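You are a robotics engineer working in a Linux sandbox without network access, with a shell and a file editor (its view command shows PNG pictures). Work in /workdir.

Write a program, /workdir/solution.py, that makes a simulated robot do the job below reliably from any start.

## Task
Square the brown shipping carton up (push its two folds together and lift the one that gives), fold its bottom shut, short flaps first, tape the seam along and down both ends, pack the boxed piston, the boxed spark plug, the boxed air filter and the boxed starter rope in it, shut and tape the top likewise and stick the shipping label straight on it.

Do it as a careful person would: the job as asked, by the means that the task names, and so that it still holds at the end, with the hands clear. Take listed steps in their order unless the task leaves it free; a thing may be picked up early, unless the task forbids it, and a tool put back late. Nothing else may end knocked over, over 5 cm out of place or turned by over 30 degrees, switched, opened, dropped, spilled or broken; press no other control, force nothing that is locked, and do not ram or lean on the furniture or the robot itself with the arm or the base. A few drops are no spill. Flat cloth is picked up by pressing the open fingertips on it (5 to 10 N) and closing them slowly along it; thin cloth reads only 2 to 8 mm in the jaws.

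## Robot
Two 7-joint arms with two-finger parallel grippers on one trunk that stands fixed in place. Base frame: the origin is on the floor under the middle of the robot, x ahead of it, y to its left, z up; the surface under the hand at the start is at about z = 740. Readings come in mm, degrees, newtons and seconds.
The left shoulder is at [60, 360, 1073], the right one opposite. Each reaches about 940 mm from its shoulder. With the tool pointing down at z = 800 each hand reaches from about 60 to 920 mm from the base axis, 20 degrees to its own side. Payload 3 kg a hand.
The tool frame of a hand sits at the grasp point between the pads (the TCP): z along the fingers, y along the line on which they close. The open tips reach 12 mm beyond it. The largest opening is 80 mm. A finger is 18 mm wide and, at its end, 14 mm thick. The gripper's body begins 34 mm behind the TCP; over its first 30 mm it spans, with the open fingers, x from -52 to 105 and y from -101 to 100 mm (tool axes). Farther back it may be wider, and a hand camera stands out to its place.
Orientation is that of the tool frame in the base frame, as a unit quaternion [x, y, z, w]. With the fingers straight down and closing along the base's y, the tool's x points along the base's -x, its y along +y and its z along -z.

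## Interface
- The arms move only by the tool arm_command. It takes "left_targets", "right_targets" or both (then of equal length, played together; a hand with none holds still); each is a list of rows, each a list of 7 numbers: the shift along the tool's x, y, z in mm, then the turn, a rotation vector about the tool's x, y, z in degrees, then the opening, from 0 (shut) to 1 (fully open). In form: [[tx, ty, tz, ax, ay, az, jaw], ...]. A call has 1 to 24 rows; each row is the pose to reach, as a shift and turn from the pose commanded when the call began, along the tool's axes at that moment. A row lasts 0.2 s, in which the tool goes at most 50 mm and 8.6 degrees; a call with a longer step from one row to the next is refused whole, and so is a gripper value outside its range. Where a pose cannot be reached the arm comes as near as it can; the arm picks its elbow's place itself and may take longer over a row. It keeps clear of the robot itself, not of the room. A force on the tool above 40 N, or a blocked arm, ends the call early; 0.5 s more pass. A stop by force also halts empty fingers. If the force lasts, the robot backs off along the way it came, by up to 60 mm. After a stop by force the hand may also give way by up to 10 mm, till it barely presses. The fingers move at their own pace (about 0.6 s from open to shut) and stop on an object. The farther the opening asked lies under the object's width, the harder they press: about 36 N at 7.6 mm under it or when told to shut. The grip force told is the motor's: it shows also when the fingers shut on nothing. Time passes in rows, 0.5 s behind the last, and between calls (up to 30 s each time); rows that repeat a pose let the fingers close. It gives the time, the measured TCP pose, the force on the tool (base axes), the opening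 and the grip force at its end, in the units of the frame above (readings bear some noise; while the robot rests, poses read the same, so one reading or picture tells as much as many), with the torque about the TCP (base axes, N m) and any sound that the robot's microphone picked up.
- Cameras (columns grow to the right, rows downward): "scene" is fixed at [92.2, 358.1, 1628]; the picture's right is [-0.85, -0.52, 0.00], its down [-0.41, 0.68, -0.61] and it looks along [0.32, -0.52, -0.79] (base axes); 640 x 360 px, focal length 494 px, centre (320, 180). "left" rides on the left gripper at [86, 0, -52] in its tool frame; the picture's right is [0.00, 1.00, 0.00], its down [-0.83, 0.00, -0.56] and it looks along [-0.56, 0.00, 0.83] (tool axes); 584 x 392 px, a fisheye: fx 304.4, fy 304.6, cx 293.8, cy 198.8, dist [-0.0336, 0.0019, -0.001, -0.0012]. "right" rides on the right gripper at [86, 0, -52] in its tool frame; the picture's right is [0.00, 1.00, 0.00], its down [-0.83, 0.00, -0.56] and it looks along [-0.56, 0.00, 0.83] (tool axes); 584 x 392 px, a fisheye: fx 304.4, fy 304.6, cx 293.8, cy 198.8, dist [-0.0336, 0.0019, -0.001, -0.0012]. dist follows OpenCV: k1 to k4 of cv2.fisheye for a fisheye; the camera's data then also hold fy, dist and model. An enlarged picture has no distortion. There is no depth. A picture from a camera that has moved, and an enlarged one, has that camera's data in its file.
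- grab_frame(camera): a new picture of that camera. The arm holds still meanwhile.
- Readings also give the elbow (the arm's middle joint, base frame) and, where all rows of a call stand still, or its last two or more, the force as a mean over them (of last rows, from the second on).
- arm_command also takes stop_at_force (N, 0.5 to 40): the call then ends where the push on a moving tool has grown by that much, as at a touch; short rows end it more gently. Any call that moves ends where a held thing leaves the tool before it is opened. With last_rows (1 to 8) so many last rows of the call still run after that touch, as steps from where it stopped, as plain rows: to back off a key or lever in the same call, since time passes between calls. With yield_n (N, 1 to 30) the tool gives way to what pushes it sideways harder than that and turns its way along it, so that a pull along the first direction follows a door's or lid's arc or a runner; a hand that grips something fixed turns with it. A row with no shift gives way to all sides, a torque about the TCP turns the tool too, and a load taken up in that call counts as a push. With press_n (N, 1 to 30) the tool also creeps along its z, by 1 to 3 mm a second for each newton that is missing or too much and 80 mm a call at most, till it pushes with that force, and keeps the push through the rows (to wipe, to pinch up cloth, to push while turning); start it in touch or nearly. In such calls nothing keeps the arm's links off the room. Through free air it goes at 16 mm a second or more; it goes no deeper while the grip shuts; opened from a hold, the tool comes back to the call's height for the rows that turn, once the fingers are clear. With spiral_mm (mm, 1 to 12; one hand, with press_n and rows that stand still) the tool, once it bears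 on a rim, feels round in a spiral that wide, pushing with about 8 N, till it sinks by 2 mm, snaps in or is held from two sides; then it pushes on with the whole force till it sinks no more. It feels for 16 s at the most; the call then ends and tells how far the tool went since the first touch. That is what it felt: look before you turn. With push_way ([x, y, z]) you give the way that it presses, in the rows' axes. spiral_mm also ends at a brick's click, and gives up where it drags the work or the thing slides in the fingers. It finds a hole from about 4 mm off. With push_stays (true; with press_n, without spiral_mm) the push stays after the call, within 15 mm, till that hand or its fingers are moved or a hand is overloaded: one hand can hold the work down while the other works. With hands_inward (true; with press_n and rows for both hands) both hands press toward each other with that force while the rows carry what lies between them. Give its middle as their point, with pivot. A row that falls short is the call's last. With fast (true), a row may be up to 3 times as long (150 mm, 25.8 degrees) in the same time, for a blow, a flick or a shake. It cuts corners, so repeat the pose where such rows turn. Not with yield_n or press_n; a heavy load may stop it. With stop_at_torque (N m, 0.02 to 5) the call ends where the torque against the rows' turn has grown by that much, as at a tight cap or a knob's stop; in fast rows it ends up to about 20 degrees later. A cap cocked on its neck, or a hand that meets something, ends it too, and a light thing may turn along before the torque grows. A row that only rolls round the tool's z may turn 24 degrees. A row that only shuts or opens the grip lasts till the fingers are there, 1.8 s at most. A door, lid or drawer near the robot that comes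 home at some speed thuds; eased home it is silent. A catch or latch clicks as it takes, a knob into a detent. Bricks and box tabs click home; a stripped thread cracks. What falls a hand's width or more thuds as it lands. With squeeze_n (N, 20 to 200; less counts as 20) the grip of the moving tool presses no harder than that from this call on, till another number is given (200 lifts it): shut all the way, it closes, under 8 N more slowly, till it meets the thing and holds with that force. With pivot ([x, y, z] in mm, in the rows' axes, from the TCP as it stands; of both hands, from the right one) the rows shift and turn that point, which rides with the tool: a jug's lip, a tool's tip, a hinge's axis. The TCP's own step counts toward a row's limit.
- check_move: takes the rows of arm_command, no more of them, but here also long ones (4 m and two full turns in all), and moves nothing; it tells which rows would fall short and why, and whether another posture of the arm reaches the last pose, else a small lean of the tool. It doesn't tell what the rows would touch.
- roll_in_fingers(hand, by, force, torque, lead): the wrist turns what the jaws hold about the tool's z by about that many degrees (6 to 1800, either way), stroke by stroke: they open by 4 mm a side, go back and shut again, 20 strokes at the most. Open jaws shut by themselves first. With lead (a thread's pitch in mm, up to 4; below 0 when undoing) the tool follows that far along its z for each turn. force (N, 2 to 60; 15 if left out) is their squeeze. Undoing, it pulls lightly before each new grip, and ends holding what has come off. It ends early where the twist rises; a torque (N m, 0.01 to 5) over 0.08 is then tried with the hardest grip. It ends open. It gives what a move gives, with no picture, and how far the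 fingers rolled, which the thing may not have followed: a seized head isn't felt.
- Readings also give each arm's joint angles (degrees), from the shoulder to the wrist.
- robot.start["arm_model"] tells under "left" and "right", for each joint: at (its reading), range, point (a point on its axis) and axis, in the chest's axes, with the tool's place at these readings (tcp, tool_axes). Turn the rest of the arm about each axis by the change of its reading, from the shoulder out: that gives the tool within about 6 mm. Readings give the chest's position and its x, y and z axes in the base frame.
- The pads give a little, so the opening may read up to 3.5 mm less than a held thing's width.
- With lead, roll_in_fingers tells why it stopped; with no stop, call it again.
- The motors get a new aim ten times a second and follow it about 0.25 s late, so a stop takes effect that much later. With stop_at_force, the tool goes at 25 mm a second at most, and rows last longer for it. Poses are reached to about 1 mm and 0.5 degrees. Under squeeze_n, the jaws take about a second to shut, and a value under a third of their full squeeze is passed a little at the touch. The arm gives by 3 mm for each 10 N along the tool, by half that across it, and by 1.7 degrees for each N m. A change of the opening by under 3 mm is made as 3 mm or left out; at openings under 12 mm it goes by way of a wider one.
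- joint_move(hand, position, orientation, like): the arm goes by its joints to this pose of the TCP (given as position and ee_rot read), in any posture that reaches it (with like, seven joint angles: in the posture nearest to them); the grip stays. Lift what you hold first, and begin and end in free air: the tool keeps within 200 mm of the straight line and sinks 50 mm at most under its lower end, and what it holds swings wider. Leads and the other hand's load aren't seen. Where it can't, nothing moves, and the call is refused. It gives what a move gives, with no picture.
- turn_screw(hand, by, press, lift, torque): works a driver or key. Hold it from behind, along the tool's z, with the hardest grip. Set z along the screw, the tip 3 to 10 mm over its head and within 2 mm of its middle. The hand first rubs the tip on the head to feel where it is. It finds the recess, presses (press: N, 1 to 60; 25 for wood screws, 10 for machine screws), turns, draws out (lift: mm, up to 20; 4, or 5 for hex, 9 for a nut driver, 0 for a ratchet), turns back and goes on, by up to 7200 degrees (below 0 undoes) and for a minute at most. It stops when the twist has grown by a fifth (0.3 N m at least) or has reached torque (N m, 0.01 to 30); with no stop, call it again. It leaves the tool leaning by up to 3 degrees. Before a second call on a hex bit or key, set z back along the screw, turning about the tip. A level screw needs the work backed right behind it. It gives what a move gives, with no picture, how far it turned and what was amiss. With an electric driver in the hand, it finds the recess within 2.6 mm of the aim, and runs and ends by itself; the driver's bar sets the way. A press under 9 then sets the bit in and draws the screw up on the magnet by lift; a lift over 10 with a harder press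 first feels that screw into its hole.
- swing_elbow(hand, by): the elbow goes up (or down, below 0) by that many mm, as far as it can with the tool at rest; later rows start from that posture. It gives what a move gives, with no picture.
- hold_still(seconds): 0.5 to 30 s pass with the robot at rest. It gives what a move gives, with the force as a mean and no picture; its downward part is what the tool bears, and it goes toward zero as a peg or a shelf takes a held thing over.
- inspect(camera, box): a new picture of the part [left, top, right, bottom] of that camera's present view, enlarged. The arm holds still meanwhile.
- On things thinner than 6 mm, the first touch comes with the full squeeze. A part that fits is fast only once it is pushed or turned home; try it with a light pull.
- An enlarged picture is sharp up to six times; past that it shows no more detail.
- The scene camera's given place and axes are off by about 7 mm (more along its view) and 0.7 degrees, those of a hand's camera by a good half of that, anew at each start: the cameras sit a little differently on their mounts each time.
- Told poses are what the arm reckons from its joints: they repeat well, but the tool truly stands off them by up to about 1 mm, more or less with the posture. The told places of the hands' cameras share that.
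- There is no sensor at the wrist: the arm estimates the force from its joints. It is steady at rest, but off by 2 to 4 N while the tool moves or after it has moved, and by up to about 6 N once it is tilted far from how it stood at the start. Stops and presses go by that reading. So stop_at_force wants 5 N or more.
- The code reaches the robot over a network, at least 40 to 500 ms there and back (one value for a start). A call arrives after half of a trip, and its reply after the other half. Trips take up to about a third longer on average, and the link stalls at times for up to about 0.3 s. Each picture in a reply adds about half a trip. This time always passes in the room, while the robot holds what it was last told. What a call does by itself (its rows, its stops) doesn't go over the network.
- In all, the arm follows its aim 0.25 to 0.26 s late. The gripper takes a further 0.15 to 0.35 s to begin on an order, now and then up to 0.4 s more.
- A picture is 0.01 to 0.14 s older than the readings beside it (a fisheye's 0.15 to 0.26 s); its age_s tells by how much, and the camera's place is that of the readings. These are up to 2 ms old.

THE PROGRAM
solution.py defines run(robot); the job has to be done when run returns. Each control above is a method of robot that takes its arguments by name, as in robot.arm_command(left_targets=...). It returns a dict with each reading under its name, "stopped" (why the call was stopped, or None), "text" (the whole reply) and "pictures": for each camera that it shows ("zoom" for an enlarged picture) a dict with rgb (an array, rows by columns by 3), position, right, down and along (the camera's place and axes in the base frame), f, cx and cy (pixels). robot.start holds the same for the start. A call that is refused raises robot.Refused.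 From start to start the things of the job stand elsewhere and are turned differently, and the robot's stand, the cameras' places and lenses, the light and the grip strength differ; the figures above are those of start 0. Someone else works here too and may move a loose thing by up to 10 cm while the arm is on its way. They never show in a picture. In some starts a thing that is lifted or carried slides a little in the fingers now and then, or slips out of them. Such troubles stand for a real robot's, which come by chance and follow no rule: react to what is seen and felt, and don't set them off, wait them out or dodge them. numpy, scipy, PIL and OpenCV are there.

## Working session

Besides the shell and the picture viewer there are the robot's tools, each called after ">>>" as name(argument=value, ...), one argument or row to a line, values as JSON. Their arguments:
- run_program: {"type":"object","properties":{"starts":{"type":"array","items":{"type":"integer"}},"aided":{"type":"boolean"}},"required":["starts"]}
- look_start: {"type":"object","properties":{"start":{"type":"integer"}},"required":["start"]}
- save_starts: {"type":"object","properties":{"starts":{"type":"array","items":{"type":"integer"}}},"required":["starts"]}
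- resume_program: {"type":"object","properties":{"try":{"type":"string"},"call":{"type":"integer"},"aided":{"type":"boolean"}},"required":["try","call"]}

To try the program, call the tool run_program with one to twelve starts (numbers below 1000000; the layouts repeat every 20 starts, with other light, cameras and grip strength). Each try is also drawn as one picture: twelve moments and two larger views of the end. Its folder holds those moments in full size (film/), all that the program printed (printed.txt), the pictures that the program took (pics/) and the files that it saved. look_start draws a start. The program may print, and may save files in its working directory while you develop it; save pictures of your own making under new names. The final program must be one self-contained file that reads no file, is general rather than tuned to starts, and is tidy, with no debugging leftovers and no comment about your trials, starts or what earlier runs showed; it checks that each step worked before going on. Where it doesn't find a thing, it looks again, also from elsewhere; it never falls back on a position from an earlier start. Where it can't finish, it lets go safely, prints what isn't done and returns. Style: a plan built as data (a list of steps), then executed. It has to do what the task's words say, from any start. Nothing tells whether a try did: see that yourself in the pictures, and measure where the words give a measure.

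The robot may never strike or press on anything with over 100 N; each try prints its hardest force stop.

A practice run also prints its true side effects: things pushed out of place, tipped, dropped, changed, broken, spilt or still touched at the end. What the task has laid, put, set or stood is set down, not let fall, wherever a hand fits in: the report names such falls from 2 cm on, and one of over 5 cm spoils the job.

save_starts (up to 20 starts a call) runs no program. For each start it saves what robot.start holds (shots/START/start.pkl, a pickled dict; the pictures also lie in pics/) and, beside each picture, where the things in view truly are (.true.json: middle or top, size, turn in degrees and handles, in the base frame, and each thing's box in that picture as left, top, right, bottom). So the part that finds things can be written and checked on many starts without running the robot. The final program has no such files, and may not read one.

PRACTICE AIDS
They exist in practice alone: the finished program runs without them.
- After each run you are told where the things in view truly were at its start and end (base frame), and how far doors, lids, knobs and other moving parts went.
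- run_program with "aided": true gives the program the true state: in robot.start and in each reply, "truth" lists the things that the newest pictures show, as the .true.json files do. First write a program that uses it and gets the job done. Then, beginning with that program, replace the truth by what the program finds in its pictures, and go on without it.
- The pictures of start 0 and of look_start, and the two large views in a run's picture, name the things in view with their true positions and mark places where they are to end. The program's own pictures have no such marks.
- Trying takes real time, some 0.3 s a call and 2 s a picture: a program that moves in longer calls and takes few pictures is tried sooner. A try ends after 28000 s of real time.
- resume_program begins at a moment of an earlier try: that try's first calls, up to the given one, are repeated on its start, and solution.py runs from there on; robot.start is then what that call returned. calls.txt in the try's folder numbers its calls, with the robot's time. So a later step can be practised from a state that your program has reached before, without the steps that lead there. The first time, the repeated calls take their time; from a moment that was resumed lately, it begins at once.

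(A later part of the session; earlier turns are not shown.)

```bash
cd /workdir; cp solution.py tmp/sol_101.py; ls runs/101_start902 runs/101_start902/film; ls runs/101_start902/pics | wc -l; sed -n 1,12p runs/101_start902/calls.txt | cut -c1-220; awk '/def see_carton/,/def check_found/' src/skills.py >/dev/null; sed -n 330,600p src/skills.py
```

```text
runs/101_start902:
calls.txt
film
film.png
pics
printed.txt
solution.py

runs/101_start902/film:
00_0s.png
01_39s.png
02_81s.png
03_106s.png
04_156s.png
05_219s.png
06_306s.png
07_423s.png
08_584s.png
09_692s.png
10_814s.png
11_918s.png
96
1 2.7 s arm_command
2 4.2 s hold_still
3 4.6 s grab_frame
4 9.4 s arm_command
5 10.8 s hold_still
6 11.2 s grab_frame
7 14.2 s arm_command
8 15.7 s hold_still
9 16.1 s grab_frame
10 18.9 s arm_command
11 20.3 s hold_still
12 20.8 s grab_frame
            self.things[name] = finder(views, guess, reach) or eyes.find(name, side, finder, guess, reach)
        self.carton = self.things.pop('carton')
        for arm in self.hands.arms.values():
            arm.obstacles = [self.things['leaflet']]

    def check_found(self):
        require(self.things.keys() == {*BOXES, *PARTS, 'leaflet'}, 'not all things are found')

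    def choose_berth(self):
        """Where the carton is worked on: within easy reach, and with room for the hands at both its ends and at the gun and the label."""
        x, y, yaw = (np.interp(self.edge, (230, 330, 430), values) for values in ((452, 498, 532), (-200, -200, -180), (250, 241, 236)))
        easiest, clutter = Carton(vec(x, y, UPRIGHT), yaw), self.clutter()
        gun, label = self.homes.get('tape gun', self.things['tape gun']), self.things['label']
        fetching = np.vstack([hand_points(gun_way(gun)[-1]), hand_points(label_way(label)[1])])

        def merit(place):
            hands = [hand_points(pose) for pose in TURNING_OVER.poses(place.c, place.yaw, 180, 118, -36)]
            room = min(clearance(clutter, np.vstack(hands)), clearance(clutter, place.box.points()) - 20, clearance([place.box], fetching))
            return min(room, 15) - np.linalg.norm(place.c - easiest.c) / 10

        self.berth = max((easiest._replace(c=easiest.c + vec(x, y, 0)) for x in (-15, 0, 15) for y in range(-45, 76, 15)), key=merit)

    # ------------------------------------------------------------ squaring

    def room_for_squaring(self, flat):
        """The nearest place for the flat carton where the hands fit beside both folds."""
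        clutter = self.clutter()
        points = np.vstack([thing.points() for thing in clutter])
        points = points[points[:, 2] < TABLE + 140]
        paths = zip(*squeezing(Carton(np.zeros(3), 0, -88))[1])
        hands = np.vstack([hand_points(pose) for path in paths for a, b in zip(path, path[1:]) for pose in [a, *a.toward(b, 2)][:2]])
        hands = np.unique(hands[hands[:, 2] < TABLE + FEEDER[2] + 10].round(), axis=0)
        untouched = min(5, flat.distances(points).min())

        def merit(goal):
            room = clearance(clutter, level(goal.c, 0) + hands @ goal.axes.T)
            way = [Thing(flat.c + k * (goal.c - flat.c), flat.yaw + k * (goal.yaw - flat.yaw), flat.size) for k in (.25, .5, .75, 1)]
            rubbing = max(untouched - min(step.distances(points).min() for step in way), self.edge + 90 - goal.c[0], 0)
            moved = np.linalg.norm(goal.c - flat.c) + 2 * abs(goal.yaw - flat.yaw)
            cramped = max(0, abs(goal.yaw - SQUARE_YAW) - (goal.c[0] - 320) / 20) + max(0, abs(goal.c[0] - 530) - 90) / 4
            return min(room, 14) + 2 * min(room, 7) - 2 * rubbing - .04 * moved - 2 * (moved > 0) - 2 * cramped

        return max((Thing(flat.c + vec(x, y, 0), yaw, flat.size) for x in range(-90, 76, 15) for y in range(-75, 76, 15)
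                    for yaw in (flat.yaw, *(SQUARE_YAW + np.arange(-12, 13, 6)))), key=merit)

    def make_room(self):
        """Slides the flat carton under the fingertips to where it can be squared."""
        hands, tube = self.hands, self.see_carton(find_tube)
        flat = Thing(level(tube.c, TABLE + 5), tube.yaw, vec(LENGTH + WIDTH, WALL + 2 * FLAP, 10))
        goal = self.room_for_squaring(flat)
        if tube.skew > -80 or np.allclose([*goal.c, goal.yaw], [*flat.c, flat.yaw]):
            return

        def pair(k, height):
            c, along = flat.c + k * (goal.c - flat.c), heading(flat.yaw + k * (goal.yaw - flat.yaw))
            return [Pose(level(c + off * along, TABLE + height + TIP), tool_axes(-Z, np.sign(off) * along), 36) for off in (-95, 135)]

        self.approach([pair(k, 10) for k in (0, .5, 1)])
        hands.both(pair(0, 40), speed=20)
        hands.both(pair(0, 16), speed=8)
        hands.both(pair(0, 5), speed=2)
        self.carton = tube._replace(c=goal.c, yaw=goal.yaw)
        hands.both(*[pair(k, 5) for k in np.linspace(.2, 1, 5)], speed=6, spin=2)
        hands.both(pair(1, 20), speed=5)
        self.withdraw(*SIDES)

    def square_up(self):
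        """Squeezes the folds together, lifts the one that gives and bends the tube past square, so that it stays."""
        self.make_room()
        hands, tube = self.hands, self.see_carton(find_tube)
        along, (pair, (wide, *rising)) = tube.along, squeezing(tube)

        def leaning(*angles, press=0):
            return [pair(angle, 135, 0, 0, 46, press)[1] for angle in angles]

        self.approach([wide, *rising])
        hands.both([pose.by(30 * Z) for pose in wide], speed=15)
        hands.both([pose.by(12 * Z) for pose in wide], speed=6)
        hands.both(wide, speed=4)
        hands.both(rising[0], speed=3)
        hands.both(rising[1], speed=2)
        self.carton = tube._replace(c=tube.c + 45 * along)
        hands.both(*rising[2:], speed=5, spin=2)
        hands.shift('left', -20 * along + 20 * Z, speed=5)
        self.withdraw('left')
        self.park('left')
        hands.go('right', *leaning(100, 110, 120, 128, press=6), speed=6)
        hands.go('right', *leaning(138, press=6), touch=10)
        hands.go('right', *leaning(125, 112, 100), speed=8)
        hands.shift('right', 25 * along + 35 * Z, speed=6)
        hands.shift('right', 40 * along + 30 * Z, speed=15)
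        self.withdraw('right')

    def check_square(self):
        require(abs(self.see_carton(find_tube).skew) < 20, 'the carton does not stay square')

    # ------------------------------------------------------------ carrying the carton

    def transport(self, clasp, stages):
        """Clasps the carton by its end walls, carries it through the stages and lets go."""
        hands, (wide, *pairs, free) = self.hands, clasp.route(stages)
        self.approach([wide, *pairs, free])
        hands.both(wide, speed=15)
        unloaded = hands.force('left') - hands.force('right')
        hands.both(pairs[0], speed=4)
        require((unloaded - hands.force('left') + hands.force('right')) @ heading(stages[0][1]) > 10, 'the carton is not between the hands')
        try:
            hands.both(*pairs[1:-1], speed=14, spin=5)
        except Trouble:
            hands.both([hands.aim[side].at(TABLE + 35) for side in SIDES], touch=8)
            raise
        self.carton = Carton(*stages[-1][:2])
        hands.both(pairs[-1], speed=4)
        hands.both(free, speed=6)
        self.withdraw(*SIDES)

    def stand_up(self):
        """Stands the tube on its top flaps at the berth."""
        self.choose_berth()
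        tube, goal, yaw = self.see_carton(find_tube), level(self.berth.c, ON_FLAPS), self.berth.yaw
        self.transport(STANDING_UP, [(tube.c + lift * Z, tube.yaw, 0, 45) for lift in (0, 70)] + [
            (goal + lift * Z, yaw, roll, tilt) for lift, roll, tilt in ((55, 25, 55), (55, 60, 70), (35, 90, 82), (10, 90, 82), (-1, 90, 82))])

    def turn_upright(self):
        """Rolls the carton over, onto its taped bottom."""
        self.choose_berth()
        carton, goal, yaw = self.see_carton(find_shut_carton, ON_FLAPS), self.berth.c, self.berth.yaw
        if gapes(self.eyes.views['right'], carton):
            self.carton = Carton(level(carton.c, UPRIGHT), carton.yaw)
            return
        self.transport(TURNING_OVER, [(carton.c + lift * Z, carton.yaw, 0, 47) for lift in (0, 40)]
                       + [(level(goal, ON_FLAPS + 55), yaw, roll, 55 + roll / 3) for roll in range(0, 181, 30)]
                       + [(goal + lift * Z, yaw, 180, 118) for lift in (10, -1)])

    def berthed(self, finder, z):
        """The carton as it is seen; if it has strayed from its berth, it is first carried back where the arms can do so."""
        carton, goal = self.see_carton(finder, z), self.berth._replace(c=level(self.berth.c, z))
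        if np.linalg.norm(carton.c - goal.c) > 35 or abs(wrap(carton.yaw - goal.yaw)) > 9:
            stages = [(at.c + lift * Z, at.yaw, 0, 43) for at, lift in ((carton, 0), (carton, 15), (goal, 15), (goal, 8), (goal, -1))]
            ease, clasp = max((min(map(self.hands.ease, SIDES, entering(clasp.route(stages)))), clasp) for clasp in (SHIFTING, SHIFTING._replace(lead=25)))
            if ease > 0:
                self.transport(clasp, stages)
                self.carton = goal._replace(flaps=carton.flaps)
        return self.see_carton(finder, z)

    def check_standing(self, z):
        require(abs(self.carton.c[2] - z) < 5, 'the carton has not been turned')
        carton = self.see_carton(find_carton, z)
        require(gapes(self.eyes.views['right'], carton), 'the carton is not open at the top')

    # ------------------------------------------------------------ flaps

    def tip_flap(self, flap, angle, final, dwell):
        """Sets the shut fingertips on the edge of a flap that stands at this angle, leads it inward along its arc and holds it there."""
        hands, on_edge = self.hands, flap.on_edge
        hands.go('right', on_edge(angle, 25), speed=35)
        hands.trim('right')
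        hands.go('right', on_edge(angle, 5), speed=8)
        require(hands.go('right', on_edge(angle, -7), touch=5) or angle > 10, 'the fingers missed the edge of a flap')
        felt = np.clip(hands.aim['right'].p[2] - on_edge(angle).p[2], -3, 3)
        hands.go('right', *[on_edge(at, felt + lift) for at, lift in ((0, -4), (5, -5), (10, -5), (20, -3.5), (30, -1)) if at >= angle], speed=5)
        hands.go('right', *[on_edge(at) for at in np.linspace(40, final, 5)], speed=8)
        hands.wait(dwell)
        hands.go('right', *[on_edge(at, 5) for at in (70, 55, 40)], on_edge(40, 45), speed=18)

    def crease_flap(self, flap, dwell):
        """Leads a half folded short flap into the carton and pinches it against its wall, so that it springs back to level."""
        hands, first, opened = self.hands, flap.leading(35, off=8), flap.pinched(56).by(-4 * flap.inward)
        hands.go('right', first.at(hands.aim['right'].p[2]), first, speed=20)
        hands.go('right', *[flap.leading(angle) for angle in (45, 60, 75, 85, 95, 110, 125)], flap.leading(138, 50), speed=7, loose=True)
        hands.go('right', *[flap.pinched(jaw) for jaw in (40, 40, 30, 30, 23, 23, 23)], speed=6, loose=True)
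        hands.wait(dwell)
        hands.go('right', *[opened] * 3, opened.by(45 * Z), speed=12, loose=True)
        hands.shift('right', 110 * Z, speed=30)

    def fold(self, z, index):
        """Folds a flap; the longer it is held, the less it springs back."""
        carton = self.berthed(find_carton, z)
        flap, angle = Flap.of(carton, index), (*carton.flaps, 0)[index]
        self.carton = carton._replace(flaps=(*carton.flaps[:index], 52))
        first, last = flap.on_edge(angle) if angle < 30 else flap.leading(35), flap.pinched(40) if index < 2 else flap.on_edge(90)
        self.hands.ready('right', [first.at(HIGH), first, flap.on_edge(80), last, last.at(HIGH)])
        if angle < 30:
            self.tip_flap(flap, angle, *((80, .5) if index < 2 else (91, 7)))
        if index < 2:
            self.crease_flap(flap, 2.5 if z == UPRIGHT else .5)
        self.lift('right')

    def check_folded(self, z, index):
        angle = (*self.see_carton(find_carton, z).flaps, 0)[index]
        require(angle > (70 if index < 2 else 30), f'the flap stands at {angle:.0f} degrees')

    # ------------------------------------------------------------ packing

    def see_boxes(self, name):
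        """Looks at this box and its neighbours; returns what is around it."""
        self.see(name, 'left', partial(find_box, name))
        for other in BOXES.keys() & self.things.keys() - {name}:
            self.things[other] = find_box(other, [self.eyes.views['left']], self.things[other], 20) or self.things[other]
        return [*self.clutter(but=name), self.carton.box]

    def draw_clear(self, name, obstacles):
        """Drags a box under the shut fingertips to where the hand has room to take it."""
        hands, box = self.hands, self.things[name]

        def merit(way):
            goal = box._replace(c=box.c + way)
            free = min(clearance(obstacles, box.points() + k * way) for k in (.3, .6, 1))
            best = max((grip.merit for grip in grips(goal, obstacles)), default=-9)
            return best - max(0, 8 - free, self.edge + 60 - goal.c[0]) - np.linalg.norm(way) / 25

        way = max((length * heading(yaw) for length in (25, 45, 70) for yaw in range(0, 360, 30)), key=merit)
        top = self.easiest(drags(box, way, obstacles)).pose
        hands.ready('left', [*way_down(top), top.by(way)])
        hands.go('left', top.by(120 * Z), top.by(15 * Z), speed=30)
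        require(hands.go('left', top.by(-8 * Z), speed=2.5, touch=6), f'the fingers missed the {name}')
        self.things[name] = box._replace(c=box.c + way)
        hands.shift('left', way - 2 * Z, speed=5)
        hands.shift('left', 25 * Z, speed=8)
        self.lift('left')

    def easiest(self, options):
        """The grip with most merit, less what the left arm lacks in ease for it."""
        best = Grip(-np.inf, None, 0, 0)
        for grip in sorted(options, key=lambda grip: -grip.merit):
            if grip.merit > best.merit:
                ease = self.hands.ease('left', way_down(grip.pose))
                best = max(best, grip._replace(merit=grip.merit - max(0, 8 - ease)), key=lambda grip: grip.merit)
        require(best.pose, 'there is no room for the hand')
        return best

    def pack(self, name):
        """Sets a box on the lower of two stacks in the carton's middle, where the short flaps pass them."""
        hands, carton = self.hands, self.berthed(find_carton, UPRIGHT)
        obstacles = self.see_boxes(name)
        for _ in range(3):
            if not any(grips(self.things[name], obstacles)):
                self.draw_clear(name, obstacles)
                obstacles = self.see_boxes(name)
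        side = min(self.stacks, key=self.stacks.get)
        floor = Pose(level(carton.c + 28 * side * carton.across, TABLE + BOARD + self.stacks[side]), tool_axes(-Z, -side * carton.across), 0)
        _, grip, width, hang = self.easiest(grip._replace(merit=grip.merit - grip.pose.gap(floor)[1] / 200)
                                            for grip in grips(self.things[name], obstacles))
        way, place = way_down(grip), floor.by(hang * Z)
        hands.ready('left', way)
        self.grasp('left', way, name, partial(find_box, name), width)
        hands.ready('left', [place.at(CARRY), place])
        hands.go('left', place.by(175 * Z), speed=20)
        hands.trim('left')
        hands.go('left', place.by(110 * Z), speed=8)
        hands.go('left', place.by(35 * Z), speed=12)
        hands.go('left', place.at(max(place.p[2] - 3, TABLE + 35)), touch=6)
        require(abs(hands.pose('left').jaw - width) < 6, f'the {name} is no longer in the hand')
        hands.set_jaw('left', width + 18)
        self.release('left')
        self.stacks[side] += self.things.pop(name).size[2]
        hands.shift('left', 30 * Z, speed=8)
        hands.go('left', hands.aim['left'].at(CARRY), speed=20)
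        self.lift('left')

    def check_packed(self, name):
        """Sees the box in the carton, unless the hand has felt it come to rest there."""
        carton = self.see_carton(find_carton, UPRIGHT)
        require(name not in self.things or shows_inside(self.eyes.views['right'], carton, name), f'the {name} is not in the carton')
        self.things.pop(name, None)

    # ------------------------------------------------------------ taping

    def room_for_hand(self, *poses):
        return all(clearance([self.carton.box, self.things['leaflet']], hand_points(pose)) > 5 for pose in poses)
```

View /workdir/runs/101_start902/film.png

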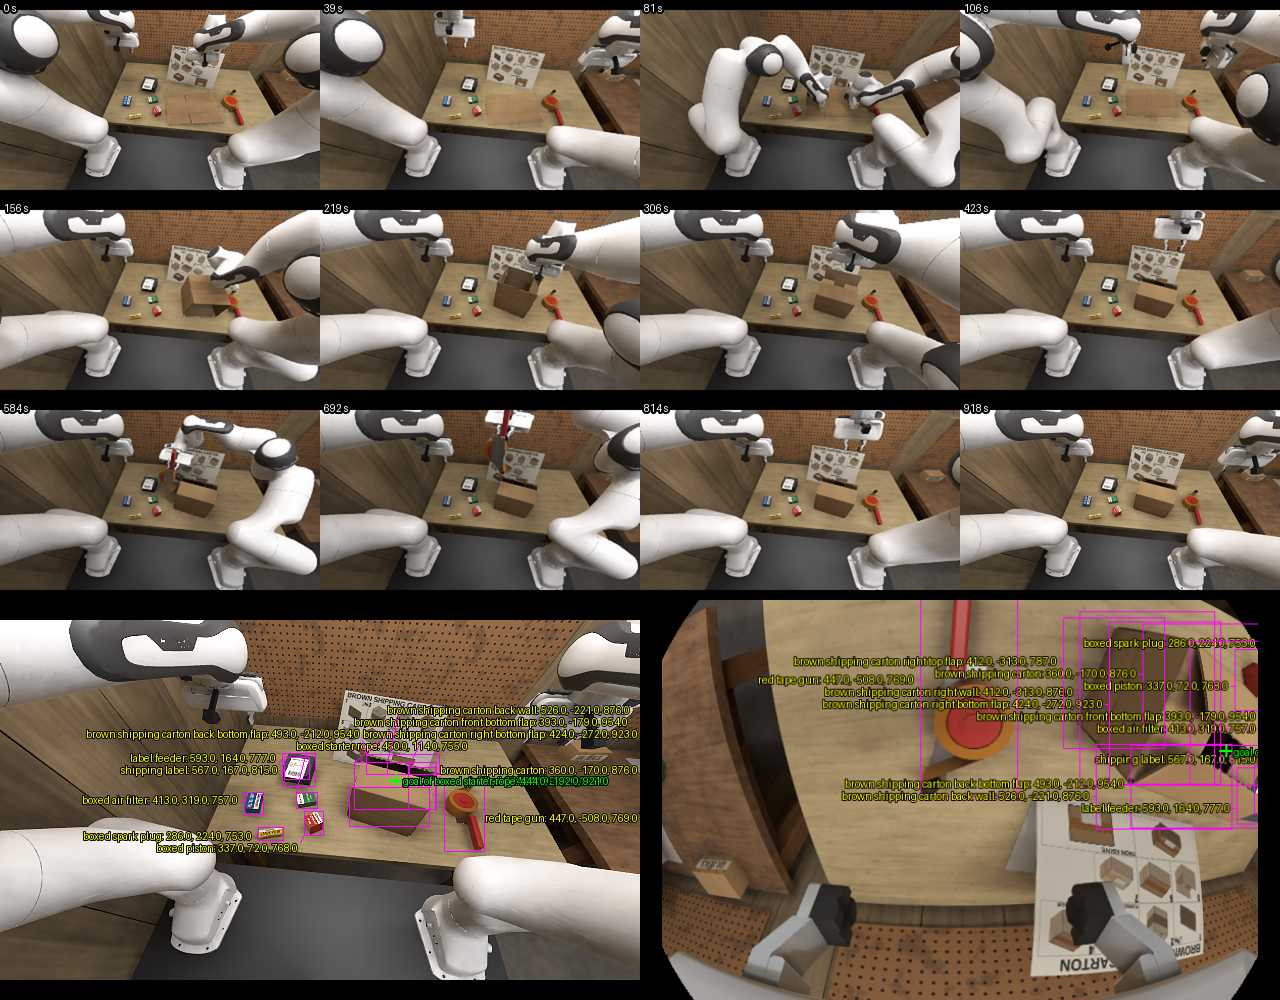

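```bash
cd /workdir; sed -n 600,700p src/skills.py; awk '/^class Arm/,0' src/core.py
```

```text
    def take_gun(self, side, gun, route):
        """Takes the gun in a posture from which the arm can go on along the route."""
        hands, way = self.hands, gun_way(gun, side)
        require(self.room_for_hand(way[-1]), 'there is no room to take the tape gun')
        postures = hands.arms[side].best_posture(route, hands.joints(side))[0]
        require(postures is not None, 'the tape gun cannot be brought there')
        hands.ready(side, [*way, *way[::-1]], like=postures[0])
        self.grasp(side, way, 'tape gun', find_gun, HANDLE_WIDTH)
        hands.arms[side].load = [(a @ GUN_GRIP, b @ GUN_GRIP, radius, n) for a, b, radius, n in GUN_RODS]

    def move_gun(self, side, gun, goal):
        way = laying_over(goal.c) if gun.lean else gun_way(goal, side)
        self.take_gun(side, gun, way)
        self.held[side] = 'tape gun', way
        self.put_back(side)
        self.things['tape gun'] = goal

    def pass_gun(self):
        """With the left hand, lays the gun on a free spot where the right one can take it."""
        gun, obstacles = self.see('tape gun', 'left', find_gun), [*self.clutter(but='tape gun'), self.carton.box]
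        require(not gun.lean, 'the tape gun lies upturned')

        def merit(goal):
            points = np.vstack([hand_points(gun_way(goal)[-1]), *(goal.part(*part).points() for part in PARTS['tape gun'])])
            return min(15, clearance(obstacles, points)) - np.linalg.norm(goal.c - SHOULDER['right']) / 30

        spots = grid((self.edge + 90, self.edge + 300, 8), (-30, 120, 6), (gun.c[2], gun.c[2], 1))
        self.move_gun('left', gun, max((Thing(c, yaw, gun.size) for c in spots for yaw in (0, 20, 40, 60)), key=merit))

    def tip_gun(self, gun, home):
        """Pushes a gun that stands on its edge over onto a side, away from the table's rim."""
        hands, aside = self.hands, heading(gun.yaw + 90)
        aside *= np.sign((home.c - gun.c) @ aside + 60)
        first, last = (Pose(level(gun.c + k * aside, TABLE + 95 + TIP), tool_axes(-Z, -X), 0) for k in (-65, 30))
        require(self.room_for_hand(first, last), 'there is no room to tip the tape gun over')
        hands.ready('right', [first._replace(p=at_ease('right', first.p, HIGH)), first.by(100 * Z), first, last, last.by(100 * Z)])
        hands.go('right', first.by(100 * Z), first, speed=25)
        hands.go('right', last, speed=5)
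        self.things['tape gun'] = home._replace(c=level(gun.c + 50 * aside - 73 * heading(gun.yaw), home.c[2]), yaw=gun.yaw)
        self.withdraw('right')

    def return_gun(self):
        """Sees that the gun lies where it was taken from; if not, it is tipped, turned over or passed as needed, and brought there."""
        for _ in range(5 if 'tape gun' in self.homes else 0):
            gun, home = self.see('tape gun', 'right', find_gun), self.homes['tape gun']
            if gun.lean == 90:
                self.tip_gun(gun, home)
            elif gun.lean:
                self.move_gun('right', gun, home._replace(c=vec(self.edge + 150, -600, home.c[2]), yaw=0))
            elif np.linalg.norm(gun.c - home.c) < 22 and abs(wrap(gun.yaw - home.yaw)) < 12:
                del self.homes['tape gun']
                break
            elif gun.c[1] > (130 if self.hands.ease('right', gun_way(gun)) > 8 else -100):
                self.pass_gun()
            else:
                self.move_gun('right', gun, home)

    def check_gun_back(self):
        require('tape gun' not in self.homes, 'the tape gun is not in its place')

    def hold_shut(self, carton, route):
        """Brings the gun to the seam's first end and presses the long flaps down with the left hand."""
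        hands, near = self.hands, -carton.across
        postures = hands.ready('right', route)
        hands.go('right', *route[1:3], speed=20)
        require(hands.pose('right').jaw < HANDLE_WIDTH + 3, 'the tape gun has slid in the hand')
        above, flat, aside = straddling(carton, 35, 25), straddling(carton, 90), beside_seam(carton, 0)
        hands.ready('left', [above.by(200 * near + 60 * Z), above, flat, flat, aside, aside], postures[[2, 2, 2, 4, 4, 5]])
        hands.go('left', above, speed=30)
        hands.trim('left')
        hands.go('left', *[straddling(carton, angle) for angle in (35, *range(42, 91, 6))], speed=4)
        require(hands.pose('left').p[2] - flat.p[2] < 10, 'the long flaps are jammed')
        hands.go('left', flat.by(-14 * Z), speed=2)
        require(-11 < hands.pose('left').p[2] - flat.p[2] < 4, 'the long flaps are not held flat')

    def bear(self, pose, normal, force, unloaded):
        """Eases the roller onto a face till it bears on it with this force; returns the shift that took."""
        hands, arm = self.hands, pose.R @ GUN_GRIP.T @ ROLLER / 1000
        compliance, weights = .25 + 18 * np.sum(np.cross(arm, normal) ** 2), vec(1, 18)[:, None]
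        wrenches = np.array([(weights * [axis, np.cross(arm, axis)]).ravel() for axis in np.eye(3)]).T
        shift = 0
        for _ in range(12):
            hands.go('right', pose.by(-shift * normal), speed=3)
            missing = force - normal @ np.linalg.lstsq(wrenches, (weights * (hands.wrench('right') - unloaded)).ravel())[0]
            if abs(missing) < force / 5:
                return -shift * normal
            shift += np.clip(missing * compliance, -3, 3)
        raise Trouble('the roller does not meet the carton')

    def roll_tape(self, carton):
        """Rolls the tape up the first end, along the seam and down the other end, and cuts it.

        On the first end the long gun prises the grip open, which bears short presses better than a steady push.
        """
        hands, roller, along = self.hands, partial(rolling, carton), carton.along
        hands.go('right', roller(-155, -LEG), speed=10)
        hands.trim('right')
        off = self.bear(roller(-142, -LEG), -along, 3, hands.wrench('right'))
        hands.heard.clear()
        presses = [(depth, height) for height in np.linspace(-LEG, -5, 5) for depth in (-143, -131)]
class Arm:
    """Kinematics of one arm for many postures at once; foretells how it follows a path."""

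    def __init__(self, start, side):
        model, chest = start['arm_model'][side], vec(*start['chest position'])
        self.at = vec(*model['at'])
        self.low, self.high = np.array(model['range'], float).T
        self.points = np.array(model['point']) + chest
        self.axes = np.array([unit(vec(*axis)) for axis in model['axis']])
        self.tcp, self.R = vec(*model['tcp']) + chest, np.array(model['tool_axes']).T
        self.forearm = (self.points[4] - self.points[3]) @ self.axes[4]
        self.load = []                  # rods (from, to, radius, balls) of what the hand carries, in its frame
        self.obstacles = []             # tall things on the table

    def forward(self, Q):
        R, shift, points, axes = np.tile(np.eye(3), (len(Q), 1, 1)), 0, [], []
        for i in range(7):
            points.append(R @ self.points[i] + shift)
            axes.append(R @ self.axes[i])
            R = R @ Rotation.from_rotvec(np.radians(Q[:, i:i + 1] - self.at[i]) * self.axes[i]).as_matrix()
            shift = points[-1] - R @ self.points[i]
        return R @ self.tcp + shift, R @ self.R, np.stack(points, 1), np.stack(axes, 1)

    def pose(self, posture):
        p, R, *_ = self.forward(posture[None])
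        return Pose(p[0], R[0], 0)

    def step(self, Q, pose, damping=1e-5):
        p, R, points, axes = self.forward(Q)
        error = np.c_[(pose.p - p) / 1000, Rotation.from_matrix(pose.R @ R.transpose(0, 2, 1)).as_rotvec()]
        J = np.concatenate([np.cross(axes, p[:, None] - points) / 1000, axes], 2)
        change = np.degrees(J @ np.linalg.solve(J.transpose(0, 2, 1) @ J + damping * np.eye(6), error[..., None]))[..., 0]
        size = abs(change).max(1)
        return Q + change * np.minimum(1, 25 / (size + 1e-9))[:, None], size

    def balls(self, Q):
        """The links and the load as balls: (posture, ball, [x, y, z, radius])."""
        p, R, points, axes = self.forward(Q)
        rods = [(points[:, 1], points[:, 2], 68, 5), (points[:, 3] - 40 * axes[:, 3], points[:, 3] + 40 * axes[:, 3], 60, 2),
                (points[:, 4] - self.forearm * axes[:, 4], points[:, 4], 60, 7),
                (points[:, 4] - 45 * axes[:, 5], points[:, 4] + 45 * axes[:, 5], 55, 2)]
        rods += [(p + R @ a, p + R @ b, radius, n) for a, b, radius, n in HAND_RODS + self.load]
        return np.stack([np.c_[a + k * (b - a), np.full(len(Q), radius)] for a, b, radius, n in rods for k in np.linspace(0, 1, n)], 1)

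    def room(self, balls):
        """Margin to the room's wall and the obstacles."""
        centres, radii = balls[..., :3], balls[..., 3]
        return np.min([LEFT_BOUND - centres[..., 1] - radii] + [thing.distances(centres) - radii + 16 for thing in self.obstacles], (0, 2)) / 2

    def comfort(self, Q, other):
        """Margin to joint ends, a tight elbow, singular postures, table, mast, room and the other arm's balls."""
        balls = self.balls(Q)
        centres, radii = balls[..., :3], balls[0, :, 3]
        elbow, wrist = centres[:, 5:7].mean(1), centres[:, 14:16]
        folded = self.high[3] + 11 * np.minimum(0, sin(Q[:, 4])) * abs(sin(Q[:, 2]))
        margins = [np.minimum(Q - self.low, self.high - Q).min(1), 1.5 * (folded - Q[:, 3]), Q[:, 5] - 3,
                   1 + np.hypot(Q[:, 1], abs(Q[:, 2]) - 90) / 2, (elbow[:, 2] - 1020) / 4, (wrist[..., 2].min(1) - 820) / 2,
                   (np.hypot(centres[..., 0], centres[..., 1]) - radii - 60).min(1) / 3, self.room(balls)]
        if other is not None:
            apart = cdist(centres.reshape(-1, 3), other[:, :3]).reshape(len(Q), len(radii), -1) - radii[:, None] - other[:, 3]
            margins.append(apart.min((1, 2)) / 2)
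        return np.min(margins, 0)

    def follow(self, Q, path, others):
        """Postures at the path's poses, with the least and the mean comfort on the way."""
        trace, margins = [Q], [self.comfort(Q, others[0])]
        for a, b, before, after in zip(path, path[1:], others, others[1:]):
            n = steps_between(a, b, 25, 6)
            for k, pose in enumerate(a.toward(b, n), 1):
                Q, size = self.step(Q, pose)
                Q, rest = self.step(Q, pose)
                other = None if before is None or after is None else before + (after - before) * k / n
                margins.append(np.min([self.comfort(Q, other), 45 - 1.2 * size, 40 - 10 * rest], 0))
            trace.append(Q)
        return np.stack(trace, 1), np.min(margins, 0), np.mean(margins, 0)

    def best_posture(self, path, now, others=None, like=None):
        """The best way to follow the path, as postures at its poses, and the least comfort on it."""
        Q = np.random.default_rng(0).uniform([-70, -20, -70, 70, -130, 10, -190], [70, 50, 70, 160, 130, 150, 100], (120, 7))
        if like is not None:
            Q[::2, :3] += like[:3]
        for i in range(30):
            Q, size = self.step(Q, path[0], 1e-2 if i < 15 else 1e-5)
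            Q = np.clip(Q, self.low, self.high)
        Q = Q[size < .1]
        if not len(Q):
            return None, -99
        traces, least, mean = self.follow(Q, path, others or [None] * len(path))
        least = np.min([least] + [self.room(self.balls(now + k * (Q - now))) for k in (.2, .4, .6, .8)], 0)
        far = abs(Q[:, 2]) + abs(Q - now).max(1) if like is None else 2 * abs(Q - like).sum(1)
        best = np.argmax(np.minimum(least, 22) + .05 * mean - .015 * far)
        return traces[best], least[best]


class Hands:
    """Moves the hands along poses given in the base frame."""

    def __init__(self, robot):
        self.robot, self.reply, self.heard = robot, robot.start, []
        self.arms = {side: Arm(robot.start, side) for side in SIDES}
        self.aim = {side: self.pose(side) for side in SIDES}

    def pose(self, side):
        R = Rotation.from_quat(self.reply[side + '_ee_rot']).as_matrix()
        return Pose(vec(*self.reply[side + '_position']), R, self.reply[side + '_gripper_width'])

    def force(self, side):
        return vec(*self.reply[side + '_wrist_force'])

    def wrench(self, side):
        return np.array([self.reply[side + '_wrist_force'], self.reply[side + '_torque']])

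    def joints(self, side):
        return vec(*self.reply[side + '_joint angles'])

    def hears(self, sound):
        return any(sound in line for line in self.heard)

    def adopt(self, side):
        self.aim[side] = self.pose(side).opened(self.aim[side].jaw)

    def trim(self, *sides):
        """In free air: takes up the small drift between where the hands were sent and where they are."""
        for side in sides:
            self.aim[side] = self.aim[side]._replace(p=self.pose(side).p)

    def move(self, speed=45, spin=8, touch=None, loose=False, **paths):
        """Plays the hands' paths together, at most `speed` mm and `spin` degrees a row.

        With `touch` (N) the move ends at a contact and tells so. With `loose` it goes on where
        something leaves the fingers. Any other stop is Trouble.
        """
        sides = list(paths)
        rows, last = [], [self.aim[side] for side in sides]
        for poses in zip(*paths.values()):
            n = max(steps_between(a, b, speed, spin) for a, b in zip(last, poses))
            rows += zip(*(a.toward(b, n) for a, b in zip(last, poses)))
            last = poses
        while rows:
            starts = [self.aim[side] for side in sides]
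            n = next((i for i, row in enumerate(rows[:24]) if any(a.gap(b)[1] > 150 for a, b in zip(starts, row))), 24)
            call, rows = rows[:n], rows[n:]
            args = {'stop_at_force': touch} if touch else {}
            for side, start, poses in zip(sides, starts, zip(*call)):
                args[side + '_targets'] = [np.r_[start.R.T @ (q.p - start.p), Rotation.from_matrix(start.R.T @ q.R).as_rotvec(degrees=True),
                                                 np.clip(q.jaw / 80, 0, 1)].tolist() for q in poses]
                self.aim[side] = poses[-1]
            self.reply = self.robot.arm_command(**args)
            self.heard += [line for line in self.reply['text'].splitlines() if 'heard' in line]
            why = self.reply['stopped'] or ('out of reach' if 'out of reach' in self.reply['text'] else None)
            if why:
                for side in sides:
                    self.adopt(side)
                if touch and ('as much as was asked' in why or 'passed its limit' in why):
                    return True
                if not (loose and 'left the tool' in why):
                    raise Trouble(why)
                rest = [call[-1]] + rows
                return self.move(speed, spin, touch, loose, **dict(zip(sides, zip(*rest))))
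        return False

    def go(self, side, *path, **options):
        return self.move(**{side: path}, **options)

    def both(self, *pairs, **options):
        return self.move(**dict(zip(SIDES, zip(*pairs))), **options)

    def shift(self, side, by, **options):
        return self.go(side, self.aim[side].by(by), **options)

    def set_jaw(self, side, jaw, rows=4):
        self.go(side, *[self.aim[side].opened(jaw)] * rows, loose=True)

    def wait(self, seconds):
        self.reply = self.robot.hold_still(seconds=seconds)

    def ease(self, side, path):
        """The margin with which the arm can follow the path from its best posture."""
        return self.arms[side].best_posture(path, self.joints(side))[1]

    def swing(self, side, pose, posture):
        """Goes to the pose by the joints; tells whether the arm found a way."""
        try:
            self.reply = self.robot.joint_move(hand=side, position=pose.p.tolist(), like=posture.tolist(),
                                               orientation=Rotation.from_matrix(pose.R).as_quat().tolist())
        except self.robot.Refused:
            return False
        self.aim[side] = pose.opened(self.aim[side].jaw)
        if self.reply['stopped']:
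            self.adopt(side)
            raise Trouble(self.reply['stopped'])
        return True

    def detour(self, side, path, postures, others):
        """Reaches the path where the arm finds no way to the first of the postures by itself:
        along its joints' line, in a posture nearer to the present one, or by way of its parking place."""
        arm, start, now = self.arms[side], self.aim[side], self.joints(side)
        between = now + np.outer((.25, .5, .75), postures[0] - now)
        vias = [via.at(max(via.p[2], min(start.p[2], path[0].p[2]))).opened(start.jaw) for via in map(arm.pose, between)]
        traces, least, _ = arm.follow(now[None], [start, *vias, *path], others[:1] * 3 + others)
        if least[0] > 3:
            self.go(side, *vias, speed=30)
            return traces[0, 4:]
        for _ in range(12):
            between = arm.step(between, path[0])[0]
        for trace, least, _ in zip(*arm.follow(between, path, others[1:])):
            if least > 3 and self.swing(side, path[0], trace[0]):
                return trace
        require(self.swing(side, PARKED[side].at(max(HIGH, path[0].p[2])), arm.at) and self.swing(side, path[0], postures[0]),
                f'the {side} arm finds no way there')
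        return postures

    def ready(self, side, path, partner=None, like=None):
        """Brings a raised hand to the path's first pose, in a posture from which the arm can follow the rest.

        `partner` gives the other arm's postures along the path, if that moves too; `like` is a posture to keep near.
        Returns this arm's postures along the path.
        """
        other = SIDES[side == 'left']
        arm, now = self.arms[side], self.joints(side)
        standing = self.arms[other].balls(self.joints(other)[None])[0]
        others = [standing] * len(path) if partner is None else list(self.arms[other].balls(partner))
        traces, least, _ = arm.follow(now[None], [self.aim[side], *path], [standing, *others])
        trace, direct = traces[0, 1:], least[0]
        if direct < 14 or like is not None:
            better, margin = arm.best_posture(path, now, others, now if arm.load else like)
            if max(direct, margin) < 0:
                raise Trouble(f'the {side} arm has no posture for this')
            if margin > (direct + 3 if like is None else 3):
                if self.swing(side, path[0], better[0]):
                    trace, reached = better, self.joints(side)
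                    if arm.follow(reached[None], path, others)[1][0] < min(margin, 14) - 2:     # the arm ends a little off the posture asked for
                        self.swing(side, path[0], 2 * better[0] - reached)
                elif direct < 3:
                    trace = self.detour(side, path, better, [standing, *others])
        if abs(self.aim[side].jaw - path[0].jaw) > 1 or max(self.aim[side].gap(path[0])) > 2:
            self.go(side, path[0])
        return trace
```

```bash
cd /workdir; cat dev/mock.py
```

```text
"""usage: python3 dev/mock.py layouts... ; kinematic dry run of the plan in tmp/plan.py"""
import sys, os, pickle, json, glob, builtins, traceback, time
os.chdir('/workdir/tmp')
for f in ('core', 'view', 'find', 'skills', 'plan'): exec(open(f'/workdir/src/{f}.py').read())
np.set_printoptions(precision=0, suppress=True, linewidth=200)
V = os.environ.get('V')
def log(*a):
    if V: print(*a)
def layout(s):
    T = {}
    for f in glob.glob(f'/workdir/shots/{s}/pics/*.true.json'):
        d = json.load(open(f)); d = d['things'] if isinstance(d, dict) else d
        for t in d: T[t['name']] = t
    extra = json.load(open('/workdir/dev/extra.json')).get(str(s), {})
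    T.update(extra); return T
def boxpts(x0, x1, y0, y1, z0, z1, n=(3, 3, 3)): return [(x, y, z) for x in np.linspace(x0, x1, n[0]) for y in np.linspace(y0, y1, n[1]) for z in np.linspace(z0, z1, n[2])]
BODY = np.array(boxpts(-20, 20, -100, 100, -36, -100, (2, 11, 3)) + boxpts(-52, -28, -16, 16, -46, -82, (2, 2, 2)) + [(x, y, z) for y in (-13, 13) for x, z in ((78, -48), (95, -59), (115, -72), (105, -90))])
def mock_points(jaw): return np.vstack([BODY] + [boxpts(-8.7, 8.7, s * jaw / 2, s * (jaw / 2 + 13.5), 12.4, -20, (2, 2, 2)) for s in (-1, 1)])
class Robot:
    class Refused(Exception): pass
    def __init__(s, n):
        s.start = pickle.load(open(f'/workdir/shots/{n}/start.pkl', 'rb')); s.T = layout(n)
        s.arms = {k: Arm(s.start, k) for k in SIDES}; s.Q = {k: vec(*s.start[k + '_joint angles']) for k in SIDES}
        s.aim = {k: s.pose(k) for k in SIDES}; s.t = 0; s.reset(); s.calls = 0; s.jaw = {k: 80 for k in SIDES}
    def reset(s): s.worst = {'left': 99, 'right': 99, 'apart': 999, 'leaf': 999, 'obj': (999, '')}; s.jm = 0
    def pose(s, k):
        p, R, *_ = s.arms[k].forward(s.Q[k][None]); return Pose(p[0], R[0], 80)
    def reply(s, stopped=None, text='heard: snap'):
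        r = dict(stopped=stopped, text=text, time=s.t); s.calls += 1
        for k in SIDES:
            q = s.pose(k); r[k + '_position'] = q.p; r[k + '_ee_rot'] = Rotation.from_matrix(q.R).as_quat(); r[k + '_gripper_width'] = s.jaw[k]
            r[k + '_wrist_force'] = vec(0, 0, 0); r[k + '_joint angles'] = s.Q[k]; r[k + '_finger_force'] = 0; r[k + '_torque'] = vec(0, 0, 0)
        return r
    def check(s):
        B = {k: s.hands.arms[k].balls(s.Q[k][None])[0] for k in SIDES}
        for k in SIDES:
            s.worst[k] = min(s.worst[k], s.hands.arms[k].comfort(s.Q[k][None], None)[0])
            c = B[k][:, :3]; r = B[k][:, 3]; d = s.leaf.distances(c) - r
            if V == '2' and d.min() < min(0, s.worst['leaf']): print(k, d.argmin(), c[d.argmin()], s.Q[k])
            s.worst['leaf'] = min(s.worst['leaf'], d.min())
            q = s.pose(k); P = q.p + mock_points(s.jaw[k]) @ q.R.T
            for name, box in s.boxes.items():
                if any(w in s.step for w in ((['tape the'] if 'gun' in name else ['label'] if name in ('label', 'feeder') else [name]))): continue
                d = abs((P - box.c) @ box.axes) - box.size / 2; d = np.linalg.norm(np.maximum(d, 0), axis=1) + np.minimum(d.max(1), 0)
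                e = abs((c[14:19] - box.c) @ box.axes) - box.size / 2; e = np.linalg.norm(np.maximum(e, 0), axis=1) - r[14:19]
                s.worst['obj'] = min(s.worst['obj'], (min(d.min(), e.min()), k[0] + ':' + name))
        s.worst['apart'] = min(s.worst['apart'], (cdist(B['left'][:, :3], B['right'][:, :3]) - B['right'][:, 3] - B['left'][:, 3:]).min())
    def arm_command(s, **kw):
        rows = {k: kw[k + '_targets'] for k in SIDES if k + '_targets' in kw}; st = dict(s.aim); n = len(next(iter(rows.values()))); assert n <= 24
        for i in range(n):
            for k, rr in rows.items():
                row = np.array(rr[i]); q = Pose(st[k].p + st[k].R @ row[:3], st[k].R @ Rotation.from_rotvec(row[3:6], degrees=True).as_matrix(), 80)
                g = s.aim[k].gap(q); assert kw.get('fast') or (g[0] <= 50.01 and g[1] <= 8.61), g
                s.aim[k] = q; s.jaw[k] = row[6] * 80 or 22
                for _ in range(3): s.Q[k] = np.clip(s.arms[k].step(s.Q[k][None], q)[0][0], s.arms[k].low, s.arms[k].high)
                if max(s.pose(k).gap(q)) > 2: s.aim[k] = s.pose(k); return s.reply(None, 'out of reach')
            s.check(); s.t += .2
        s.t += .9
        return s.reply('as much as was asked' if 'stop_at_force' in kw else None)
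    def joint_move(s, hand, position, orientation, like):
        q = Pose(vec(*position), Rotation.from_quat(orientation).as_matrix(), 80); Q = vec(*like)
        for _ in range(5): Q = s.arms[hand].step(Q[None], q)[0][0]
        Q0 = s.Q[hand]; keep = dict(s.worst)
        for k in np.linspace(0, 1, 9):
            s.Q[hand] = Q0 + k * (Q - Q0); s.check()
        s.worst.update({k: keep[k] for k in SIDES}); s.worst[hand] = min(s.worst[hand], min(s.hands.arms[hand].room(s.hands.arms[hand].balls((Q0 + k * (Q - Q0))[None]))[0] for k in np.linspace(0, 1, 9)))
        if s.hands.arms[hand].load: LOADED.append(int(abs(Q - Q0).max()))
        s.aim[hand] = q; s.jm += 1; s.t += 3.5; log('    jm', hand, Q); return s.reply()
    def hold_still(s, seconds): assert seconds >= .5; s.t += seconds; return s.reply()
NAMES = ['q1','q2','q3','q4','q5','q6','q7','sing','elbz','wall','wristz','mast','other']
def parts(arm, q, other=None):
    Q = q[None]; B = arm.balls(Q); centres, radii = B[..., :3], B[0, :, 3]; elbow, wrist = centres[:, 5:7].mean(1), centres[:, 14:16]
    m = [*np.minimum(np.minimum(Q - arm.low, arm.high - Q)[0], [99, 99, 99, 1.5 * (174 + 11 * min(0, sin(q[4])) * abs(sin(q[2])) - q[3]), 99, 99, 99]), q[5] - 3, (elbow[0, 2] - 1020) / 4, arm.room(B)[0], (wrist[..., 2].min() - 820) / 2, (np.hypot(centres[..., 0], centres[..., 1]) - radii - 60).min() / 3,
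         99 if other is None else (cdist(centres[0], other[:, :3]) - radii[:, None] - other[:, 3]).min() / 2]
    return f'{NAMES[int(np.argmin(m))]}={min(m):.0f}'
_bp = Arm.best_posture
def best_posture(self, path, now, others=None, like=None):
    tr, m = _bp(self, path, now, others, like); others = others or [None] * len(path)
    self.why = 'first pose unreachable' if tr is None else f'{m:.0f}: ' + ' '.join(parts(self, q, o) + ('' if max(Pose(*[a[0] for a in self.forward(q[None])[:2]], 0).gap(p)) < 2 else '(FAR)') for q, o, p in zip(tr, others, path)) + f' q0={tr[0]}'
    if V and m < 8: print('      ', self.why)
    return tr, m
Arm.best_posture = best_posture

ROBOT = [None]; LOADED = []
def thing(name):
    t = ROBOT[0].T[name]
    if name == 'red tape gun': return Thing(vec(*t['centre']) + turn(Z, t['yaw']) @ vec(-37.1, -16.9, 0), t['yaw'], vec(0, 0, 0))
    return Thing(vec(*t['centre']), t['yaw'], vec(*t['size']))
class View:
    picture = None
    def __init__(s, *a): pass
    def from_nearer(s, by): return s
def view(self, side): self.views[side] = View(); return self.views[side]
Eyes.view = view
calibrate = lambda views: np.zeros(3)
find_table_edge = lambda views: ROBOT[0].edge
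def find_tube(views, guess, reach):
    if reach > 200: c = ROBOT[0].T['brown shipping carton']; return Carton(level(vec(*c['centre']) + 85 * heading(c['yaw']), TABLE + 5), c['yaw'] % 360, -88)
    return guess._replace(c=level(guess.c, TABLE + BOARD + 85 * cos(guess.skew)))
def find_carton(views, guess, reach): return guess._replace(flaps=(90, 90, 44, 44)[:len(guess.flaps)])
find_shut_carton = lambda views, guess, reach: guess
find_gun = lambda views, guess, reach: thing('red tape gun')
find_box = lambda name, views, guess, reach: thing('boxed ' + name) if reach > 60 else guess
gapes = lambda view, carton: sys._getframe(1).f_code.co_name != 'turn_upright'
taped_share = shows_inside = lambda *a: 1
find_label = lambda views, guess, reach: guess if guess.c[2] > 830 else thing('shipping label')._replace(size=LABEL)
find_leaflet = lambda views, guess, reach: ROBOT[0].leaf
def require(c, m):
    if not c and 'room' in m: raise Trouble(m)
def check_square(self): self.carton = self.carton._replace(skew=0); self.see_carton(find_tube)
def bear(self, pose, normal, force, unloaded):
    off = -normal * (3 if abs(normal[2]) < .5 else 0)
    self.hands.go('right', pose.by(off)); BEARS.append(1)
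    if len(BEARS) == int(os.environ.get('INJ', 0)):
        self.hands.robot.reset(); self.let_go(); w = self.hands.robot.worst; print('   let go', self.held.keys(), {k: np.round(v) if k != 'obj' else v for k, v in w.items()}); raise Trouble('injected')
    return off
BEARS = []
Job.bear = bear
DRAGS, _dc = [], Job.draw_clear
def draw_clear(self, *a): DRAGS.append(1); _dc(self, *a)
Job.draw_clear = draw_clear
if os.path.exists('/workdir/tmp/plan.py'): exec(open('/workdir/tmp/plan.py').read())
def dry(n):
    BEARS.clear(); robot = ROBOT[0] = Robot(n); robot.edge = robot.T['red tape gun']['centre'][0] - 214; lf = json.load(open(f'/workdir/tmp/leaf{n}.json')); robot.leaf = Thing(vec(*lf[:3]), lf[3], LEAFLET, -27)
    job = Job(robot); robot.hands = job.hands; out = []; t0 = time.process_time()
    g, lab = thing('red tape gun'), thing('shipping label')
    robot.boxes = B = {k: thing('boxed ' + k) for k in BOXES}; B['label'] = lab.part(*PARTS['label'][0]); B['feeder'] = lab.part(*PARTS['label'][1])
    B['gunA'] = g.part(vec(-52, 0, 0), vec(130, 22, 28)); B.update({f'gunB{k}': g.part(HUB, vec(106, 28, 52))._replace(yaw=30 * k) for k in range(6)}); B['gunC'] = g.part(vec(177, -32, 0), vec(24, 24, 52))
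    for step in PLAN[int(os.environ.get('A', 0)):int(os.environ.get('B', 99))]:
        robot.reset(); bad = ''; name = robot.step = step.name; c0 = job.carton
        try: step.action(job); (check_square if 'square' in name else step.check)(job)
        except Trouble as e: bad = ' !!' + str(e) + ' @' + ','.join(f.name for f in traceback.extract_tb(e.__traceback__)[2:]) + ('\n      ' + job.hands.arms[str(e).split()[1]].why if 'posture' in str(e) else '')
        if 'square' in name and not bad: out.append(f'{c0.c[:2]}{c0.yaw:.0f}>{(job.carton.c - 45 * job.carton.along - c0.c)[:2]}{job.carton.yaw:.0f}')
        if LOADED: out.append(f'L{LOADED}'); LOADED.clear()
        if 'upright' in name and not bad: out.append(f'berth{job.berth.c[:2]}')
        if 'pack' in name: B.pop(name[9:]); out += ['DRAG ' + name[9:]] * len(DRAGS); DRAGS.clear()
        short = ''.join(w[:3] for w in name.split() if w not in ('the', 'flap', 'fold', 'carton'))
        w = robot.worst; msg = f"{short}[l{w['left']:.0f} r{w['right']:.0f} a{w['apart']:.0f} f{w['leaf']:.0f} {w['obj'][1]}{w['obj'][0]:.0f} j{robot.jm}]{bad}"
        if V or bad or min(w['left'], w['right']) < 2.5 or w['apart'] < 2 or w['leaf'] < 5 or w['obj'][0] < 6: out.append(msg)
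        log(msg)
        if bad: break
    print(n, f'e{robot.edge:.0f} t{robot.t:.0f} c{robot.calls} cpu{time.process_time() - t0:.0f}', *([] if V else out), flush=True)
for n in map(int, sys.argv[1:]): dry(n)
```

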